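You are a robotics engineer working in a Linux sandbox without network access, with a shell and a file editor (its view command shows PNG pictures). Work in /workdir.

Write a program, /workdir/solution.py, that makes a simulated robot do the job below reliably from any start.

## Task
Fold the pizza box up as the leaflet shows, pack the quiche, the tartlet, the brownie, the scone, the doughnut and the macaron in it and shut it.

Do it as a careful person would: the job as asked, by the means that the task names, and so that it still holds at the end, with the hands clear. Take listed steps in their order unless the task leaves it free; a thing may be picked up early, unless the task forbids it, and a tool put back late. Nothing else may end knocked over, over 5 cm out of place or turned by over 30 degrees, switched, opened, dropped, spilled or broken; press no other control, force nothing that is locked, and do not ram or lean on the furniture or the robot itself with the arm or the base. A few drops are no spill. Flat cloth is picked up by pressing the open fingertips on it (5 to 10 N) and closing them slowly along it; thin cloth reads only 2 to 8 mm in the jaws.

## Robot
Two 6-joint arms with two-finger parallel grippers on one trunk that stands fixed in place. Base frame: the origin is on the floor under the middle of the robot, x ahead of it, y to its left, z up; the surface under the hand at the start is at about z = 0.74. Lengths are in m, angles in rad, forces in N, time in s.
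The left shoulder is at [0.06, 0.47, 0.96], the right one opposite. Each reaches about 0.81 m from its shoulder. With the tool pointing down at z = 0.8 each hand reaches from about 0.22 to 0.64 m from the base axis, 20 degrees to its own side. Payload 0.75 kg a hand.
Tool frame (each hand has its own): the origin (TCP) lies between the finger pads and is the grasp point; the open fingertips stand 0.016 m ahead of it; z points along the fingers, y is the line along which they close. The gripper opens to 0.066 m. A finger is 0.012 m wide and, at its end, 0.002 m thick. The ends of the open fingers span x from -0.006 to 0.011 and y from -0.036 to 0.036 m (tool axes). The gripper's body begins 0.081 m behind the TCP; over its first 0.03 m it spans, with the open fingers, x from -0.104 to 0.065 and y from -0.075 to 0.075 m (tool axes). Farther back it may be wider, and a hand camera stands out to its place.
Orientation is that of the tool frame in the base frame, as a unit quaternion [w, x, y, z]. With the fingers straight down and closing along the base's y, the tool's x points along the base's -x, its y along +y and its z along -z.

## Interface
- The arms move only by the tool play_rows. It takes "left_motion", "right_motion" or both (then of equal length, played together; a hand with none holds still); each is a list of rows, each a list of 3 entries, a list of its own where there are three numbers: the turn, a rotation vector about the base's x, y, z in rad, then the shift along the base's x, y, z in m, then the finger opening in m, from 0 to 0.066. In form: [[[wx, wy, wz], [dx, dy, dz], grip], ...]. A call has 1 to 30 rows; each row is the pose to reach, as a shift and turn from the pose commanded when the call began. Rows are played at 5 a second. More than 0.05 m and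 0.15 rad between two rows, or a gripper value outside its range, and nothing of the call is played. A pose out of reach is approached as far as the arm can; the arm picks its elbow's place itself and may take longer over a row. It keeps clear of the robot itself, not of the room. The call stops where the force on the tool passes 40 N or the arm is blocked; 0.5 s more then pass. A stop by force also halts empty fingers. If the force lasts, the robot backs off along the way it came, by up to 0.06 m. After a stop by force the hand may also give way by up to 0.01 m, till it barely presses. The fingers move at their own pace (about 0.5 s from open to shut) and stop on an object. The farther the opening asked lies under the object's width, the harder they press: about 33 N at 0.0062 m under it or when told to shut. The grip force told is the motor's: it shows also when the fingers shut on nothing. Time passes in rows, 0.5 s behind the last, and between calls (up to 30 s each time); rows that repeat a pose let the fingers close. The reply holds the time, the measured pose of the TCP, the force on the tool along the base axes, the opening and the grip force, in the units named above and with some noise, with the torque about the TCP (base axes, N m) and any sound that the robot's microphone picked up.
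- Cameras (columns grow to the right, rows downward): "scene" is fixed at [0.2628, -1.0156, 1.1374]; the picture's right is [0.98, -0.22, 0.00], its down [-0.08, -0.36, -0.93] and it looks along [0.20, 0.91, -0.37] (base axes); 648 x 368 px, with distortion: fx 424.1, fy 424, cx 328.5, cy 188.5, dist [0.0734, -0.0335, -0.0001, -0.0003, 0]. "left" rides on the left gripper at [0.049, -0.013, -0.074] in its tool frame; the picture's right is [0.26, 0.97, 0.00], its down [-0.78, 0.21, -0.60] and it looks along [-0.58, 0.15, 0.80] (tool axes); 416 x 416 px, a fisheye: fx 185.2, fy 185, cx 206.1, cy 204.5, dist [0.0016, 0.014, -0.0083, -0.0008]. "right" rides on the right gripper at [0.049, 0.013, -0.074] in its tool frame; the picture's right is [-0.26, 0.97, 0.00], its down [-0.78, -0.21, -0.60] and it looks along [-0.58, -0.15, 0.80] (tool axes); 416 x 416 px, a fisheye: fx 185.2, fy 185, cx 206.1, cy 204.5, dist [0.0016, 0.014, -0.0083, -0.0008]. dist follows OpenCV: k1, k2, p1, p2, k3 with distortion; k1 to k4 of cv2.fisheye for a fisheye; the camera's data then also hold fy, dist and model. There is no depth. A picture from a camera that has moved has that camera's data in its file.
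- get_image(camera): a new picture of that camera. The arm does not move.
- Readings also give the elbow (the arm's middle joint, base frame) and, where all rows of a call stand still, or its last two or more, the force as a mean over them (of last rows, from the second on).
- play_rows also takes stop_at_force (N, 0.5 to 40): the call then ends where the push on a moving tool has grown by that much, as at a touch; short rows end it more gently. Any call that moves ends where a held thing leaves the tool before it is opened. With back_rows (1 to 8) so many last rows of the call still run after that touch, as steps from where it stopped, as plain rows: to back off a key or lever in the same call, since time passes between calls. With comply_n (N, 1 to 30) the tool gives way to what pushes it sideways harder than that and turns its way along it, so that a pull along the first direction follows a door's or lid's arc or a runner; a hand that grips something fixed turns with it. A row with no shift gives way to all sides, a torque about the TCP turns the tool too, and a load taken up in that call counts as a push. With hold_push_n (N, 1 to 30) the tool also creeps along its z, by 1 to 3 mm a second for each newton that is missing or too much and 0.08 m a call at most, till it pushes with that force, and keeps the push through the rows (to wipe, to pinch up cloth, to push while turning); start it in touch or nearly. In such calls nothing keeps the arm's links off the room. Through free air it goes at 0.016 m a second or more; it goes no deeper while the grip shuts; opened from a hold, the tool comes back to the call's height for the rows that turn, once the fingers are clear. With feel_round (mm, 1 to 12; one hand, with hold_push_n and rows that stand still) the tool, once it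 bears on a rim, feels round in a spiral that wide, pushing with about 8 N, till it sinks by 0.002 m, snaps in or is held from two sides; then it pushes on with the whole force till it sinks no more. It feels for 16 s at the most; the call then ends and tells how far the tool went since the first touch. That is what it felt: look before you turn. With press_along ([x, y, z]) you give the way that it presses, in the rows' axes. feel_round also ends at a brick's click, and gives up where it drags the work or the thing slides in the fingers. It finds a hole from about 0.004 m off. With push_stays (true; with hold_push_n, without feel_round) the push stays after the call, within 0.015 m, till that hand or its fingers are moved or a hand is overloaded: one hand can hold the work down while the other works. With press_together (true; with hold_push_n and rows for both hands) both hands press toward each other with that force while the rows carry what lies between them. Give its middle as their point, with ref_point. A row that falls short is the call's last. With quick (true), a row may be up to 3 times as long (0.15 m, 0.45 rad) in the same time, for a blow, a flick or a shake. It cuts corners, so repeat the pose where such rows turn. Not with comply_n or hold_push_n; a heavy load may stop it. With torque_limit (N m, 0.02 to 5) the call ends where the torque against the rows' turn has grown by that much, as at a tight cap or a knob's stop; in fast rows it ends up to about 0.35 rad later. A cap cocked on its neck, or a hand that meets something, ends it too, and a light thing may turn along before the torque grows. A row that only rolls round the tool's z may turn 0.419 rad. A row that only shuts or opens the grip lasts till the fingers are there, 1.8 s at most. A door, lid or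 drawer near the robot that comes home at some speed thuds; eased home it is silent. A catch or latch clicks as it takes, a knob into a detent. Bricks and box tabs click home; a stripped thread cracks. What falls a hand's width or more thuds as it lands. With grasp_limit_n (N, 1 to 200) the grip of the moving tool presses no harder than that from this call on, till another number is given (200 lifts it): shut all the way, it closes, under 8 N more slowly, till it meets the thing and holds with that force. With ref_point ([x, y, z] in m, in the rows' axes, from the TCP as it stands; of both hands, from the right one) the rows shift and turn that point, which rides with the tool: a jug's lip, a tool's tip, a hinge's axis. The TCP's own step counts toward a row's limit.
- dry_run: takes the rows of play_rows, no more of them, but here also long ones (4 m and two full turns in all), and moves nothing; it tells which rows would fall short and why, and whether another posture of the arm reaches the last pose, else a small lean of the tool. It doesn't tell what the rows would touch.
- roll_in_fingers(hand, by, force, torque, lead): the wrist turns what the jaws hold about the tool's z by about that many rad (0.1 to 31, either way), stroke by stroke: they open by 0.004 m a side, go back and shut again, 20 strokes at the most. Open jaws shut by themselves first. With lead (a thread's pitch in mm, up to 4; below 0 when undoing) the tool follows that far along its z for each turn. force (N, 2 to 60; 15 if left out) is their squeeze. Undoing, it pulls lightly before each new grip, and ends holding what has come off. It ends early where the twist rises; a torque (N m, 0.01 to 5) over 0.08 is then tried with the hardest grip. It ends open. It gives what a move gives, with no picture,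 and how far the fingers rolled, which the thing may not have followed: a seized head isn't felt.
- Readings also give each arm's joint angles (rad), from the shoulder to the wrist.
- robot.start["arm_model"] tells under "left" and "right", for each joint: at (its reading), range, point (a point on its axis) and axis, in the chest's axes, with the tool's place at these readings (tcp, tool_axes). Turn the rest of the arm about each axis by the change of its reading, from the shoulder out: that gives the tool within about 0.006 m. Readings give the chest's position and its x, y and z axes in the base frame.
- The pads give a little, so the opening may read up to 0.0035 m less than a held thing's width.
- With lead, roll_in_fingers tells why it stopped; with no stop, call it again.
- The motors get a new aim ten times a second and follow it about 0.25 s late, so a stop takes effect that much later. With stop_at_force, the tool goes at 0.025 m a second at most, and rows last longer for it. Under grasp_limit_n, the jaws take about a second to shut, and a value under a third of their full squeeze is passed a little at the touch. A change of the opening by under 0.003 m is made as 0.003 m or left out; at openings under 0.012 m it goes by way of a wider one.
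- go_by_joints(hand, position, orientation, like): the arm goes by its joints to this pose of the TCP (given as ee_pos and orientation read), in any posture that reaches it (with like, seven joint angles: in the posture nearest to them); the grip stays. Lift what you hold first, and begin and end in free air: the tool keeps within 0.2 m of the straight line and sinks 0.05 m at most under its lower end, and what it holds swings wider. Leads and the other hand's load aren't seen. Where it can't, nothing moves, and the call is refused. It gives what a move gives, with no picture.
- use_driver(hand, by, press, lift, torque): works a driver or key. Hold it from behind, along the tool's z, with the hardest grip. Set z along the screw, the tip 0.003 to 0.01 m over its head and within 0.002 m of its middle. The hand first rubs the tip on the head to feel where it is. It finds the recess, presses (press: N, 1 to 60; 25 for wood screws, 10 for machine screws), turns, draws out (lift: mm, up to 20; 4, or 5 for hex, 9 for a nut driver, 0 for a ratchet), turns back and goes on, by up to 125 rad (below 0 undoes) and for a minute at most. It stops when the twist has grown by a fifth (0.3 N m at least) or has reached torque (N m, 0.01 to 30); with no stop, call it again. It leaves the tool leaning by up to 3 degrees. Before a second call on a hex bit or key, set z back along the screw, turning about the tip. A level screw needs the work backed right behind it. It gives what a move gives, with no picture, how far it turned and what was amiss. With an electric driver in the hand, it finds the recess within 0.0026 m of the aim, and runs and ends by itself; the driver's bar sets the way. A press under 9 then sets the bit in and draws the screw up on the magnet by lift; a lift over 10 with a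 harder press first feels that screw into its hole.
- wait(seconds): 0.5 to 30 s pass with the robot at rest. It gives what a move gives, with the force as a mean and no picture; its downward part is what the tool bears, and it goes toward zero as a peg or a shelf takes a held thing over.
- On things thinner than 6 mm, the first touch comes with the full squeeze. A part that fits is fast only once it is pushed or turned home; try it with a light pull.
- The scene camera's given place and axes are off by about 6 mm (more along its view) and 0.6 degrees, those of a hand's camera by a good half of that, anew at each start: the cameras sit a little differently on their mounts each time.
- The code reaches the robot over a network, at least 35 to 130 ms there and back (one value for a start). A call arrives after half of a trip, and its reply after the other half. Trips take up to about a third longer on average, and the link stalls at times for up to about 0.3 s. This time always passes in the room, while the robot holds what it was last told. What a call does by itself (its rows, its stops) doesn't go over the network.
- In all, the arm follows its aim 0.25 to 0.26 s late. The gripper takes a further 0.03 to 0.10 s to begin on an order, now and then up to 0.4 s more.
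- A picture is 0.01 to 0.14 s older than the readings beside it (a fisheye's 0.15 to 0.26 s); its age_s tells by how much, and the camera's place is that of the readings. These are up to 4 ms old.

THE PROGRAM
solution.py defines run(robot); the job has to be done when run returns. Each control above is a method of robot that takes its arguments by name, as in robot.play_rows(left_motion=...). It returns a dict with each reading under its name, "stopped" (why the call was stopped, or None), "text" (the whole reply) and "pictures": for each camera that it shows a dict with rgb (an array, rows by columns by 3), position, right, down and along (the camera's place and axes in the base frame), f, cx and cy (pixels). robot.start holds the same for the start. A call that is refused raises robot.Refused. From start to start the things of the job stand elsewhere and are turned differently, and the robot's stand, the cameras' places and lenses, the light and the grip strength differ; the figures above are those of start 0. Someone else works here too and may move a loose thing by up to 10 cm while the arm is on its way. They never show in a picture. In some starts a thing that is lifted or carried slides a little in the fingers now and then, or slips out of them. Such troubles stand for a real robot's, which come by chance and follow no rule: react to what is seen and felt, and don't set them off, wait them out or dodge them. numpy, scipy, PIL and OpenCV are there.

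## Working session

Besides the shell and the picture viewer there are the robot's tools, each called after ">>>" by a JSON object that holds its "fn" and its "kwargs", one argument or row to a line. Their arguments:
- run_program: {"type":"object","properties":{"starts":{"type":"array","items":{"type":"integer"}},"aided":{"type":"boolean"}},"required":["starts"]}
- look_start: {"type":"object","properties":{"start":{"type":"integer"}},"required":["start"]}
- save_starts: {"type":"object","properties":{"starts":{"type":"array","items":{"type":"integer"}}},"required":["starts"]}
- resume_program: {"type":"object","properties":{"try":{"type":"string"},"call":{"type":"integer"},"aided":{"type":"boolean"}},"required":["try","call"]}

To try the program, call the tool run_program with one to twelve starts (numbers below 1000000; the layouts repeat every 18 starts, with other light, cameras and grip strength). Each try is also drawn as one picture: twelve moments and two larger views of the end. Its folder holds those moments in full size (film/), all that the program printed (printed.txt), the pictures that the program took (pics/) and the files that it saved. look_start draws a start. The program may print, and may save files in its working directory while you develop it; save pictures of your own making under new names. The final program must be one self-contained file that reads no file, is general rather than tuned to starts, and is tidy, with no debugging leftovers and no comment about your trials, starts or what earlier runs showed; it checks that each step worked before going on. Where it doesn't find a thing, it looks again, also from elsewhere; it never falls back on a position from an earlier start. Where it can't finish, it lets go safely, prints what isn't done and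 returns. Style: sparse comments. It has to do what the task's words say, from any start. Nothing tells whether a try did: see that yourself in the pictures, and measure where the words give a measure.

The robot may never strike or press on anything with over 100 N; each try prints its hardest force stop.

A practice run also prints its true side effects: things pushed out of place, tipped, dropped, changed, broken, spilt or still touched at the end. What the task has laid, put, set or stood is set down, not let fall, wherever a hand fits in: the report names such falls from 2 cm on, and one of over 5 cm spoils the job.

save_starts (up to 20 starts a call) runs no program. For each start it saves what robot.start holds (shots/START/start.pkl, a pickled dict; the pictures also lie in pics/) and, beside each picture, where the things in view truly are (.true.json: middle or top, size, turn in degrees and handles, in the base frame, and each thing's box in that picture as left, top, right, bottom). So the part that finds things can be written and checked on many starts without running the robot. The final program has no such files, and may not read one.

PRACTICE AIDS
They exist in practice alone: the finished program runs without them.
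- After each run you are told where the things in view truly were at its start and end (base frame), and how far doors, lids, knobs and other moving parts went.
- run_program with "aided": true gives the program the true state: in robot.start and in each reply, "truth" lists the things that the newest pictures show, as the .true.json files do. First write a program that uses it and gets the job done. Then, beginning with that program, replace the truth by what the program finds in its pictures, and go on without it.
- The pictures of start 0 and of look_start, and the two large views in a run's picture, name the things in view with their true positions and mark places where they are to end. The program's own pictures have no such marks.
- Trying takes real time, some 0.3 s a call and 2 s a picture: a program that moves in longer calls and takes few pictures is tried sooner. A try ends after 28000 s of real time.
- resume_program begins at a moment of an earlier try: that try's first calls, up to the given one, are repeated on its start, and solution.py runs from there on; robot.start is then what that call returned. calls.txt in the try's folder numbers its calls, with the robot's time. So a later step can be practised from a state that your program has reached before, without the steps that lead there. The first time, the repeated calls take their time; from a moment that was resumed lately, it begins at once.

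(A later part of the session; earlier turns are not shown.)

```bash
cd /workdir && cat src/job.py src/fold.py
```

```text
ROLLING = 0.365, 0.385, -0.14, 0.17, -0.15


class Job(Packer):
    def __init__(self, robot):
        super().__init__(robot)
        self.touch_ups = dict.fromkeys(SIDES, 0)

    def fold(self, name, want, hold=0):
        flat = Fold(self, name, 'right', 1, 0, 0).flat
        self.park('left')
        how = self.choose(product(['right'], (-1, 1), PITCHES, SPOTS[name.strip('+-')]),
                          lambda *k: Fold(self, name, *k).path(want),
                          lambda hand, c, pitch, s: abs(pitch) * (8 if flat else 0.7) + 3 * abs(s),
                          skip=[n for n in NAMES if name in lineage(n)], width=0.04)
        Fold(self, name, *how).bend(want, hold)

    def side(self, name):
        self.put(*((0.402, 0.42) if name == 'side-' else (0.37, 0.41)), -0.21, 0.23)
        self.fold(name, 2.53 + 0.06 * self.touch_ups[name], 3)
        self.touch_ups[name] += self.angle(name) > 1.2

    def upright(self, name):
        return self.angle(name) > 1.48 - 0.04 * self.touch_ups[name]

    def ear(self, name):
        self.put(0.385, 0.4, -0.21, 0.23)

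        def at(hand, *k):
            return ear_pose(self.world, name, *k)

        def path(*k):
            return [at(*k, first, 0.045)[0]] + [at(*k, angle)[0] for angle in (first, 1.5, 3)]

        first = min(0, self.world.angles[name]) - 0.3
        for hand in HANDS:
            self.park(hand)
        how = self.choose(product(['right'], (-1, 1), PITCHES, (0, 0.15, -0.15, 0.3, -0.3)), path,
                          lambda hand, c, pitch, roll: 0.8 * abs(pitch) + 1.5 * abs(roll),
                          skip=[name, 'side' + name[-1]], width=0.04)
        hand = how[0]
        self.pin(OTHER[hand], [(0, 0.04), (0, 0.07)] if name[0] == 'b' else [(0, 0.19), (-0.05, 0.19), (0.05, 0.19)], path(*how))
        self.travel(hand, *at(*how, first, 0.045))
        self.look(hand)
        self.move(hand, *at(*how, first), exact=0.003)
        self.expect(name, 1.57)
        for angles in np.split(np.linspace(first + 0.1, 3, 24), 3):
            self.play(hand, *zip(*[at(*how, a) for a in angles]), grasp_limit_n=15)
            tell(self, f'ear {np.degrees(angles[-1]):.0f}', hand)  #dev
            if self.miss(hand) > 0.014:
                raise Trouble('the ear is in the way')
        poses, widths = zip(*[at(*how, a, 0, True) for a in np.r_[np.linspace(3, 1.2, 14)[1:], 1.2]],
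                            at(*how, 1.2, 0.02, True), at(*how, 1.2, 0.05))
        self.play(hand, poses, (self.arm[hand].grip,) + widths[:-1], free=True)
        self.lift_off(OTHER[hand])
        self.glance(hand)

    def work_wall(self, plan, s=-0.06):
        """Hold a side upright as a stop for the front wall, and bring the left hand to the second state of the plan."""
        def states():
            return plan(*[self.world.angles[n] for n in WALL])

        def path(hand, c, pitch):
            return [straddle(self.world.crease('front', s), c, pitch, state)[0] for state in states()[::2]]

        for hand in HANDS:
            self.park(hand)
        _, c, pitch = how = self.choose(product(['left'], (-1, 1), np.arange(-0.6, 0.61, 0.1)), path, lambda *k: abs(k[2]), margin=-1)
        self.take_side(['side-'], [], (-0.04, -0.055), path(*how))
        self.play('right', [raised(self.arm['right'].goal, 0.001)] * 2, grasp_limit_n=200)
        self.travel('left', *straddle(self.world.crease('front', s), c, pitch, states()[0])[:2])
        self.look('left')
        at = partial(straddle, self.world.crease('front', s), c, pitch)
        self.move('left', *at(states()[1])[:2], exact=0.002)
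        return at, states()[1:]

    def follow(self, at, states, firm):
        """Take the left hand's fingertips through these states."""
        for a, b in zip(states, states[1:]):
            self.play('left', *zip(*[at(a + t * (b - a)) for t in (1 / 3, 2 / 3, 1)]), firm=firm, grasp_limit_n=200)
            tell(self, f'step (w{at(b)[1] * 1e3:.0f})', 'left')  #dev
            if self.miss('left') > 0.018:
                raise Trouble('the card does not give way')

    def raise_front(self):
        """Tip the box up by its side, so that a fingertip gets under the flat front wall."""
        self.put(0.365, 0.385, -0.165, 0.23, -0.15)
        at, states = self.work_wall(raising)
        T = self.arm['right'].goal
        self.play('right', [T, raised(T, 0.01), raised(T, 0.02)])
        tell(self, 'tipped', HANDS)  #dev
        self.follow(at, states[:2], 0)
        self.play('right', [raised(T, 0.01), T, T])
        tell(self, 'down', HANDS)  #dev
        for name, angle, spread in zip(WALL, (0.9, 0.6, 0.05), (0.3, 0.3, 0.1)):
            self.expect(name, angle, spread)
        with suppress(Trouble):
            self.follow(at, states[1:-8], 0)
            self.follow(at, states[1:][-9:], 0.5)
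            self.take(self.robot.wait(seconds=6))
        away = (-0.028, 0.058), (-0.02, 0.07), (-0.005, 0.078), (0.012, 0.082), (0.03, 0.085), (0.05, 0.09)
        self.play('left', [at(jaws(vec(*p), 0.3))[0] for p in away], free=True)
        self.leave_side()

    def roll_in(self):
        self.put(*ROLLING)
        at, states = self.work_wall(rolling)
        self.expect('front', 0.9)
        self.follow(at, states, 0.6)
        self.pinch_wall(at)
        self.unsure = {}
        for name, angle, spread in zip(WALL, (1.55, 1.3, 1.85), (0.04, 0.2, 0.2)):
            self.world.set_angle(name, angle, spread)
        self.leave_side()
        self.seat_tabs()
        self.park('right')
        if self.clicks() < 2:
            self.play('left', *zip(*[at(state)[:2] for state in states[::-1]]))
        self.lift_off('left', 0.06)

    def seat_tabs(self):
        """While the left hand holds the wall shut, the right one presses with its fingertips' edge across the top."""
        def path(hand, c, lean, pitch):
            R = rx(lean) @ ry(pitch) @ rz(-0.8) @ aim(-EZ, c * EY)
            return [self.world.box @ held(R, vec(0.077, 0.0945, z)) for z in (0.09, 0.064, 0.055)]

        how = self.choose(product(['right'], (-1, 1), (0.45, 0.6), (0.3, 0.45)), path,
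                          lambda hand, c, lean, pitch: 2 * lean - pitch, margin=0.015, width=0, skip=NAMES)
        self.travel('right', path(*how)[0], 0.0)
        self.look('right')
        self.move('right', path(*how)[1], exact=0.0015)
        self.bear_down('right', path(*how)[2], 12)
        tell(self, 'on wall', 'right')  #dev
        top, low = self.arm['right'].goal, raised(self.arm['left'].pose, -0.003)
        # The pads' friction holds the inner wall up, so they drag down, twist and ease.
        for force, twist, squeeze in ((18, 0, 12), (26, 0.12, 12), (26, 0.12, 5)):
            if self.clicks() < 2:
                self.play('right', [top] * 2, loads=wrench(top, -force * EZ))
                poses = [low @ frame(ry(k * twist * np.sign(low[0, 0]))) for k in (0, 1, 0, 1, 0)]
                self.play('left', poses, 0.0, wrench(low, -12 * EZ), grasp_limit_n=squeeze)
                tell(self, f'drag {force}', HANDS)  #dev
        self.play('left', [self.arm['left'].pose] * 3, 0.03)
        self.play('right', [top] * 3, loads=wrench(top, -28 * EZ))
        tell(self, 'home', HANDS)  #dev
        self.lift_off('right', 0.04)

    def pinch_wall(self, at):
        """Shut the left hand on the rolled wall; rocking it helps the tabs over the base."""
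        def pose(tilt, w):
            return at(jaws(vec(0.0015 + 0.03 * max(0, -tilt), 0.022), tilt, w=w))[0]

        arm, widths = self.arm['left'], np.repeat([0.022, 0.016, 0.008], 2)
        for _ in range(3):
            self.play('left', [pose(tilt, 0.026) for tilt in (0.05, -0.03, -0.12, -0.12)], 0.026, firm=0.3)
            self.play('left', [pose(-0.12, max(w, 0.013)) for w in widths], widths)
            tell(self, 'closed', 'left')  #dev
            for tilt in (-0.06, 0, 0.06, 0.12):
                if arm.width > 0.0112:
                    self.play('left', [pose(tilt, arm.width)] * 3, 0.0)
                    tell(self, f'rock {tilt}', 'left')  #dev
            if 0.006 < arm.width < 0.012:
                self.play('left', [pose(0, arm.width)] * 4, 0.0, grasp_limit_n=12)
                tell(self, 'light', 'left')  #dev
                return
        raise Trouble('the inner wall does not close')

    def hold_wall(self, force, leans=(0.6,)):
        """Press the left hand's open fingertips on the top of the front wall."""
        def path(hand, lean):
            return [self.world.box @ standing(rx(-lean) @ aim(-EZ, EY), vec(0, 0.098, z)) for z in (0.09, 0.061, 0.0525)]

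        self.park('right')
        how = self.choose(product(['left'], leans), path, lambda hand, lean: lean, margin=0.018, skip=NAMES)
        self.travel('left', path(*how)[0], OPEN)
        self.look('left')
        self.move('left', path(*how)[1], exact=0.0015)
        self.bear_down('left', path(*how)[2], 10)
        self.play('left', [self.arm['left'].goal] * 2, loads=wrench(self.arm['left'].goal, -force * EZ))
        tell(self, 'on wall', 'left')  #dev

    def press_home(self):
        if not self.put(*ROLLING):
            self.hold_wall(28, (0.3, 0.4, 0.5, 0.6))
            self.lift_off('left', 0.06)

    def clicks(self):
        return ' '.join(self.sounds).count('click')

    def read_wall(self):
        """See the front wall from behind and from before."""
        views = []
        for hand in HANDS:
            self.clear(hand)
        for hand, v in (('right', 0.08), ('left', 0.06)):
            self.travel(hand, self.vantages([hand], apply(self.world.box, (0, v, 0.03)))[0][1], OPEN)
            views.append(self.calibrate(self.picture(hand)))
        self.world.loosen(0.01, 0.04)
        score = self.world.fit_wall(views, self.clicks() >= 2)
        print('  wall', *[k for i, k in enumerate(self.world.leads['wall']) if i == 0 or np.abs(np.subtract(k, self.world.leads['wall'][0])[1:]).max() > 15][:2])  #dev
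        looked(self, views[1], [(score, self.world.expected)], ())  #dev
        if score < 0.5:
            raise Trouble('the front wall is not made out')
        self.unsure = {}

    def wall_locked(self):
        self.read_wall()
        if self.angle('front') < 1.4:
            self.sounds = []
        return self.clicks() >= 2

    def front_wall(self):
        if self.angle('front') > 1.4:
            self.press_home()
        elif self.angle('top', 'inner') > 0.3:
            self.roll_in()
        else:
            self.raise_front()

    def wing(self, name):
        self.put(*((0.41, 0.425, -0.13, 0.15) if name == 'wing-' else (0.39, 0.42, -0.09, 0.15, -0.5)))
        self.fold(name, 3.1)

    def flap(self, name):
        self.put(0.375, 0.425, -0.14, 0.15)
        self.fold(name, 1.75)

    def over_lid(self, c, pitch, point, roll, w=0.0):
        return finger(self.world.crease('back'), c, pitch, *point, roll, w)

    def lift_lid(self, name):
        """Crease the back wall by lifting the lid at its flap, so that a finger fits under it."""
        def at(hand, c, pitch, k, out=0.0):
            back, lid, flap = [self.world.angles[n] for n in LID]
            back, lid = back + k * (1.05 - back), lid + k * (0.25 - lid)
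            return self.over_lid(c, pitch, on_flap(back, lid, flap, 0.018 + out, 0), back + lid + flap - np.pi / 2)

        self.put(*PACKING)
        self.hold_wall(12)
        how = self.choose(product(['right'], (-1, 1), PITCHES), lambda *k: [at(*k, 0, 0.05)] + [at(*k, x) for x in (0, 0.5, 1)],
                          lambda hand, c, pitch: abs(pitch), margin=-1)
        self.travel('right', at(*how, 0, 0.05), 0.04)
        self.look('right')
        self.move('right', at(*how, 0), exact=0.003)
        self.play('right', [self.arm['right'].goal] * 7, 0.0, grasp_limit_n=12)
        tell(self, 'gripped', 'right')  #dev
        if self.arm['right'].width < 0.001:
            raise Trouble('the flap is not held')
        poses = [at(*how, k) for k in np.r_[np.linspace(0, 1, 15)[1:], np.linspace(1, 0.2, 10)[1:]]]
        away = poses[-1:] * 3 + [at(*how, 0.2, out) for out in (0.02, 0.04, 0.06)]
        self.expect(name, 0.25, 0.2)
        self.play('right', poses)
        self.play('right', away, 0.04, free=True)
        self.lift_off('left')
        self.glance('right')

    def swing_lid(self):
        """Sweep the lid up and over from behind, till the right hand's fingers hold both it and the back wall."""
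        start = self.angle('back', 'lid')

        def at(hand, c, pitch, total, out=0.0):
            lid = max(min(0.2, total - 0.25), 0, min(self.world.angles['lid'], total - 0.2), total - np.pi / 2)
            tilt = np.interp(total, [0.2, 0.5, 1.2, 1.9, 2.6], [0.88, 1.05, 1.0, 0.75, 0.65])
            r = np.interp(total, [0.2, 0.5, 1.2, 1.9], [0.178, 0.165, 0.15, 0.06]) + out
            w = np.interp(total, [1.1, 1.8], [0, OPEN])
            return self.over_lid(c, pitch, np.maximum(on_lid(total - lid, lid, r, 0.001), (-1, 0.005)), -tilt, w), w

        self.hold_wall(12)
        totals = np.linspace(start - 0.15, 2.7, 12)
        how = self.choose(product(['right'], (-1, 1), PITCHES), lambda *k: [at(*k, t)[0] for t in totals],
                          lambda hand, c, pitch: 2 * abs(pitch), margin=-1)
        T, w = at(*how, totals[0], 0.07 * (start < 1))
        self.travel('right', raised(T, 0.03), w)
        self.look('right')
        self.move('right', at(*how, totals[0], 0.037 * (start < 1))[0], exact=0.003)
        self.move('right', at(*how, totals[0])[0])
        marks = [totals[0]] + [t for t in (0.6, 1.2, 1.9, 2.2, 2.5) if t > start] + [2.7]
        self.expect('back', 1.0, 0.4)
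        self.expect('lid', 0.5, 0.4)
        for a, b in zip(marks, marks[1:]):
            if b == marks[-1]:
                T = self.arm['left'].goal
                self.play('left', [raised(T, 0.003)] + line(T, frame(p=(0, 0.06, 0.06)) @ T), free=True)
            self.play('right', *zip(*[at(*how, t) for t in np.linspace(a, b, 9)[1:]]), firm=0.5)
            tell(self, f'lid {np.degrees(b):.0f}', 'right')  #dev
            if self.miss('right') > 0.018:
                raise Trouble('the lid is stuck')
        self.unsure = {}
        self.world.set_angle('back', 1.55, 0.05)
        self.world.set_angle('lid', 1.05, 0.08)

    def tuck(self):
        """Take the lid over from the right hand with the left, and guide the flap in behind the front wall."""
        def at(state):
            return straddle(self.world.crease('back'), c, pitch, state)

        states = pressing(0.9), tucking(1.25, self.world.angles['flap'] - 0.2), tucking(1.37, 1.95), pressing(1.6)
        _, c, pitch = self.choose(product(['left'], (-1, 1), PITCHES),
                                  lambda hand, *k: [straddle(self.world.crease('back'), *k, state)[0] for state in states],
                                  lambda hand, c, pitch: abs(pitch), margin=-1)
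        self.travel('left', *at(jaws(vec(-0.228, 0.15), -0.65))[:2])
        self.look('left')
        lid, flap = self.world.angles['lid'], self.world.angles['flap']
< truncated lines 305-346 >
...res[c], c) for c in ('scene', 'right', 'left')])

    def steps(self):
        """Each step's name, its test, its action and the tries that it is given."""
        def crease(name, least, action):
            return f'folding the {name}', lambda: self.angle(name) > least, partial(action, name), 12

        return [('finding the box', lambda: self.board is not None, self.begin, 3),
                *[(f'folding the {name}', partial(self.upright, name), partial(self.side, name), 12) for name in SIDES],
                *[crease(name, 1.42, self.ear) for name in EARS],
                ('locking the front wall', self.wall_locked, self.front_wall, 10),
                crease('flap', 0.75, self.flap),
                *[crease(name, 1.48, self.wing) for name in ('wing-', 'wing+')],
                crease('back', 0.12, self.lift_lid),
                *[(f'packing the {name}', partial(self.packed, name), partial(self.pack, name), 5) for name in PASTRIES],
                ('shutting the lid', lambda: self.angle('back', 'lid') > 3.0, self.shut, 4)]

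    def work(self):
        """Go through the steps till one can't be done; tells which are left."""
        left = list(dropwhile(lambda step: self.attempt(*step), self.steps()))
        for action, hand in product((self.clear, self.park), HANDS):
            with suppress(Trouble, self.robot.Refused):
                action(hand)
        return [what for what, *_ in left]


FLAT = 0.42
LENGTH = {'side': 0.0496, 'wing': 0.0418, 'flap': 0.0416}
SPOTS = {'side': (0, -0.03, 0.03, -0.06, 0.06), 'wing': (-0.01, -0.04, 0.02), 'flap': (0, -0.03, 0.03)}


def along(a):
    return vec(np.cos(a), np.sin(a))


def outward(a):
    return vec(np.sin(a), -np.cos(a))


def finger(F, c, pitch, x, z, roll, w):
    """The tool across the crease F, with the low corner of its inner fingertip at (x, z); c tells which way round it is."""
    R = ry(-roll) @ rx(pitch) @ aim(-EZ, c * EY)
    return F @ held(R, vec(x, 0, z), TIP - np.clip(c * pitch * 10, -1, 1) * CORNER - c * w / 2 * EY)


class Fold:
    """One fingertip holds the card down inside a crease while the other bends the panel beyond it."""

    def __init__(self, job, name, hand, c, pitch, s):
        self.job, self.name, self.hand, self.c, self.pitch, self.s = job, name, hand, c, pitch, s
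        self.arm, self.length, self.floor = job.arm[hand], LENGTH[name.strip('+-')], 0.0
        self.update()

    def update(self):
        world = self.job.world
        self.F, self.rest = world.crease(self.name, self.s), world.angles[self.name]
        self.flat = self.rest < FLAT
        self.start = np.clip(self.rest, 0, 0.12) if self.flat else self.rest

    def at(self, a, z, roll, w):
        return finger(self.F, self.c, self.pitch, -a, z + self.floor, roll, w)

    def tip(self, w):
        return TIP - self.c * w / 2 * EY

    def bear(self, a, states, force, grips=None, drag=0.0, **options):
        """Play (roll, opening) states with the inner fingertip pressing; then take its height as the card's."""
        arm, poses = self.arm, [self.at(a, CARD / 2, *k) for k in states]
        widths = [w for _, w in states]
        loads = [wrench(T, -f * EZ - drag * self.F[:3, 0], self.tip(w)) for T, f, w in zip(poses, np.broadcast_to(force, len(poses)), widths)]
        self.job.play(self.hand, poses, widths if grips is None else grips, loads, **options)
        higher = apply(arm.pose, self.tip(arm.width))[2] - apply(poses[-1], self.tip(widths[-1]))[2]
        self.floor, arm.wanted = np.clip(self.floor + higher, -0.005, 0.005), arm.q

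    def inside(self):
        """How far the inner fingertip is from the crease."""
        return -apply(inv(self.F) @ self.arm.pose, self.tip(self.arm.width))[0]

    def plan(self, want, a=None):
        """The inner fingertip's distance from the crease, the angle that can be reached, and (roll, opening) by angle."""
        length, start = self.length, self.start
        a = a or min(0.0605 - length * np.cos(start), length + 0.004)
        most = min(0.87, np.arcsin(min(1, 0.026 / a)))

        def edge(t):
            return vec(a, -CARD / 2) + length * along(t) + 0.0015 * outward(t)

        def state(t):
            roll = min(max(np.interp(t, angles, stuck), 0.65 * (t - start - 0.6)), most)
            w = edge(t) @ along(roll) if t - roll < np.pi / 2 else (0.0015 + a * np.sin(t)) / np.sin(t - roll)
            return roll, min(OPEN, w)

        # While the edge sticks to the outer pad, the hand has to roll along with it.
        up, angles = edge(start)[1] + 0.0025 * self.flat, np.linspace(start, np.pi, 80)
        edges = vec(a, -CARD / 2) + (length * along(angles.clip(0, 2)) + 0.0015 * outward(angles.clip(0, 2))).T
        stuck = np.maximum.accumulate(np.arctan2(edges[:, 1], edges[:, 0]) - np.arcsin((up / np.linalg.norm(edges, axis=1)).clip(-1, 1)))
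        locked = angles[(stuck > most) & (angles - most < 1.05)]
        return a, min(want, *locked, most + np.arccos(max(-1, (0.003 - a * np.cos(most)) / length))), state

    def path(self, want):
        a, end, state = self.plan(want)
        return [self.at(a, 0.06, 0, OPEN)] + [self.at(a, 0, *state(t)) for t in np.linspace(self.start, end, 6)]

    def catch(self, a, w, press):
        """Find the roll at which the outer fingertip skims the table, and shut on the card's edge."""
        job, arm, roll, wide = self.job, self.arm, -0.045, min(OPEN, w + 0.005)
        for _ in range(3):
            job.move(self.hand, self.at(a, 0.009, roll, wide), wide, exact=0.0015)
            self.bear(a, [(roll, wide)] * 3, [1, 4, 6])
            self.bear(a, [(roll, x) for x in (wide, wide, w + 0.002, w, w)], press, [wide] + [0] * 4, grasp_limit_n=6)
            tell(job, f'catch {roll:.3f} floor {self.floor * 1e3:.1f} (w{w * 1e3:.0f}) a{self.inside() * 1e3:.0f}', self.hand)  #dev
            if arm.squeeze > 3 and arm.width > self.length - 0.003:
                return roll
            roll += 0.015 if self.inside() < a - 0.0025 else -0.015
            self.bear(a, [(roll, x) for x in np.linspace(arm.width + 0.003, wide, 3)], [6, 3, 0])
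            job.move(self.hand, self.at(a, 0.03, roll, wide))
            job.look(self.hand)
            self.update()
        raise Trouble('the edge slips from the finger')

    def bend(self, want, hold=0):
        job, hand, arm, press = self.job, self.hand, self.arm, 27
        job.travel(hand, self.at(self.plan(want)[0], 0.035 + 0.03 * np.sin(self.rest), 0, OPEN), OPEN)
        job.look(hand)
        self.update()
        a, end, state = self.plan(want)
        last, w, below = self.start, state(self.start)[1], 0
        if self.flat:
            below = self.catch(a, w, press) - state(last)[0]
            a, end, state = self.plan(want, np.clip(self.inside(), 0.002, a))
        else:
            job.move(hand, self.at(a, 0.008, 0, OPEN), exact=0.0015)
            self.bear(a, [(0, OPEN)] * 3, [1, 4, 6])
            self.bear(a, [(0, x) for x in (OPEN, w + 0.002, w)], press, [OPEN, w, w - 0.005], grasp_limit_n=6)
        # A side that is nipped flat bends its ears outward.
        holding, narrowest = True, max(0.0125, state(want)[1] - 0.002) if 'side' in self.name else 0.0
        while holding and last < end - 0.01:
            if self.flat and last == self.start:
                angles, squeeze = last + vec(0.03, 0.06, 0.07, 0.07), 6
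            elif self.flat and last < 0.5:
                angles, squeeze = np.r_[last, np.linspace(last, last + 0.28, 9)], 15
            else:
                angles, squeeze = np.linspace(last, min(end, last + 0.55), 7)[1:], 12 if self.flat else 9
            states, last = [(r + below, x) for r, x in map(state, angles)], angles[-1]
            nip = 0.002 if angles[0] - states[0][0] > 0.95 else 0.016 if self.flat else 0.008
            self.expect(last)
            grips = [max(narrowest, min(x - nip, max(arm.grip, arm.width - 0.002))) for _, x in states]
            self.bear(a, states, press, grips, 10 * (self.flat and last < 1.2), grasp_limit_n=20 if last > 1.6 else squeeze)
            tell(job, f'bend {np.degrees(last):.0f} r{states[-1][0]:.2f} (w{states[-1][1] * 1e3:.0f}) a{self.inside() * 1e3:.0f}', hand)  #dev
            holding = arm.squeeze > 3 or arm.width > states[-1][1] - 0.012
        if not holding:
            self.expect(angles[0])
        elif hold and last > 2.2:
            self.bear(a, states[-1:] * 4, press, max(narrowest, states[-1][1] - 0.008))
            tell(job, 'nipped', hand)  #dev
            job.take(job.robot.wait(seconds=hold))
        self.release(max(0, state(last)[0]), last > 1.6)
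        job.glance(hand)

    def expect(self, bent):
        """Where the panel should spring back to."""
        self.job.expect(self.name, max(self.rest, 0.55 * (bent - 0.26)), 0.3 if bent > 0.6 else 0.1)

    def release(self, roll, unroll):
        """Lift the fingertips before the jaws open, so that the inner one doesn't dig into the card."""
        a, w, end = self.inside(), self.arm.width, 0 if unroll else roll
        self.floor = max(self.floor, -0.002)
        self.job.play(self.hand, [self.at(a, z, roll, w) for z in (0.001, 0.003, 0.006)])
        states = np.linspace((0.006, roll, min(OPEN, self.arm.width + 0.003)), (0.006, end, OPEN), 8)
        away = [self.at(a + 0.006 * end, 0.025, end, OPEN), self.at(a, 0.065, 0, OPEN), self.at(a + 0.05, 0.09, 0, OPEN)]
        away = [self.at(a, 0.009, end, OPEN), away[0]] + through(away)
        self.job.play(self.hand, [self.at(a, *k) for k in states] + away, [k[2] for k in states] + [OPEN] * len(away), free=True)


def on_inner(front, top, inner, r):
    """A point on the outer face of the inner wall, seen along the front crease."""
    return 0.05 * along(front) + 0.007 * along(front + top) + r * along(front + top + inner) + 0.0015 * outward(front + top + inner)


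def on_lid(back, lid, r, off=0.0):
    """A point on the outer face of the lid, or `off` it, seen along the back crease."""
    return 0.05 * along(back) + r * along(back + lid) + (0.0015 + off) * outward(back + lid)


def on_flap(back, lid, flap, r, off=0.0015):
    return on_lid(back, lid, 0.1935, -0.0015) + r * along(back + lid + flap) + off * outward(back + lid + flap)


def jaws(outer, tilt, push=(0, 0), w=OPEN):
    """Both fingertips and their pushes, from the outer one, seen along the front crease."""
    return np.array([outer, outer + w * vec(-np.cos(tilt), np.sin(tilt)), push, (0, 0)])


def straddle(F, c, pitch, state):
    """The tool's pose, opening and load for such a state."""
    outer, inner, *pushes = state
    w = np.linalg.norm(inner - outer)
    T = finger(F, c, pitch, *inner, -np.arctan2(inner[1] - outer[1], outer[0] - inner[0]), w)
    return T, w, sum(wrench(T, F[:3, :3] @ vec(f[0], 0, f[1]), TIP + side * c * w / 2 * EY) for f, side in zip(pushes, (1, -1)))


def raising(front0, top, inner):
    """The outer fingertip goes under the inner wall's edge, stands the front wall up and creases its top."""
    def scoop(front):
        lean = np.interp(front, [0.5, 1.2], [0.42, 0.62])
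        curl = np.clip(front / 0.28, 0, 1) * np.minimum(0.15 + 0.4 * vec(top, inner), 0.25)
        shape = front, top + curl[0], inner + curl[1]
        edge, a = on_inner(*shape, 0.0473), sum(shape)
        d = min((edge[1] - 0.002) / np.cos(lean), np.interp(front, [0.1, 0.5], [0.025, 0.019]))
        tip = edge - d * (vec(np.sin(lean), np.cos(lean)) if a < np.pi / 2 - lean else along(a))
        push = outward(a) * np.interp(front, [0, 0.26, 1.2], [0, 2, 2.5]) + along(a) * np.interp(front, [0.15, 0.3], [2, 0])
        return jaws(tip, lean, -push)

    def crease(t):
        i = inner + 0.2
        return jaws(on_inner(1.56, t, i, np.interp(t, [0.3, 1.0], [0.027, 0.022])), 0.7, -7 * outward(1.56 + t + i))

    x, z = np.maximum(on_inner(front0, top, inner, 0.0473) - (0, 0.02), (-1, 0.002))
    states = [jaws(vec(x + out, z + up), 0.42) for out, up in ((0.012, 0.05), (0.012, 0), (-0.011, 0))]
    states += [scoop(f) for f in (0.12, 0.2, 0.3, 0.5, 0.75, 1.0, 1.2) if f > front0]
    return states + [crease(t) for t in np.linspace(top + 0.15, max(1.45, top + 0.5), 6)]


def rolling(front0, top0, inner0):
    """One fingertip backs the front wall while the other rolls the inner wall over and down."""
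    def state(front, top, inner, bend=1.0, back=0.0):
        a, r = front + top + inner, np.interp(top + inner, [1.2, 1.6], [0.025, 0.031])
        tip = on_inner(front, top, inner, r) + back * outward(a)
        low = np.interp(top + inner, [1.3, 2.2, 3.14], [0.036, 0.03, 0.023])
        d = tip - low * along(front) - 0.0015 * outward(front)
        tilt = np.arctan2(d[1], -d[0])
        push = -outward(a) * bend * 0.12 / r
        backing = -outward(front) * max(0, 0.12 - tip[0] * push[1] + tip[1] * push[0]) / low * (tilt < 0.8)
        return np.array([tip + min(OPEN, np.linalg.norm(d)) * along(-min(tilt, 0.8)), tip, backing, push])

    states = [state(front0, top0, inner0, 0, 0.015)]
    states.insert(0, states[0] + [(0, 0.05), (0, 0.05), (0, 0), (0, 0)])
    states += [state(front0 + k * (1.47 - front0), top0 + 0.15 * k, inner0 + 0.08 * k, 0.5 * k) for k in np.linspace(0, 1, 5)]
    first = min(top0 + inner0 + 0.23, 1.85)
    for both in np.linspace(first + 0.17, 2.55, max(2, round((2.55 - first) / 0.17))):
        top = np.interp(both, [first, 1.9, 3.14], [min(top0 + 0.15, 1.4), 1.4, 1.55])
        states.append(state(np.interp(both, [2, 2.9], [1.47, 1.55]), top, both - top))
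    return states


def tucking(lid, flap, r=0.028, push=1.0):
    """One fingertip on the lid and the other on its flap, seen along the back crease."""
    back = np.pi / 2
    return np.array([on_lid(back, lid, 0.166), on_flap(back, lid, flap, r), -outward(back + lid) * 2 * push,
                     -outward(back + lid + flap) * 0.16 / r * push])


def pressing(lid, force=2.0):
    """One fingertip on the lid and the other clear of the front wall."""
    tip = on_lid(np.pi / 2, lid, 0.166)
    return np.array([tip, tip - (0.058, 0.014), (0, -force), (0, 0)])


def ear_pose(world, name, c, pitch, roll, angle, up=0.0, returning=False):
    """The pose and opening with one fingertip behind the side wall and the other on its ear."""
    sx, sy = (1 if name[-1] == '+' else -1), (1 if name[0] == 'f' else -1)
    R = ry(sx * roll) @ rx(pitch) @ aim(-EZ, c * EY)
    side = 1.58 if returning else np.interp(angle, [1.3, 2.0], [world.angles['side' + name[-1]], 1.55])
    u = 0.046 * np.sin(angle) - 0.008 * np.clip(1.8 - angle, 0, 1)
    v = 0.046 * np.cos(angle) + 0.009 - np.interp(angle, [1.6, 2.8], [0, 0.004])
    w = np.clip(u + (0.002 if returning else np.interp(angle, [1.4, 2.0], [0.02, 0.002])), 0.002, OPEN)
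    point = vec(sx * (0.0965 + 0.042 * np.cos(side) - u), sy * (0.098 + v), 0.042 * np.sin(side) + u * np.cos(side) + up)
    return world.box @ held(R, point, TIP - 0.016 * EZ - sx * np.sign(R[0, 1]) * w / 2 * EY), w
```

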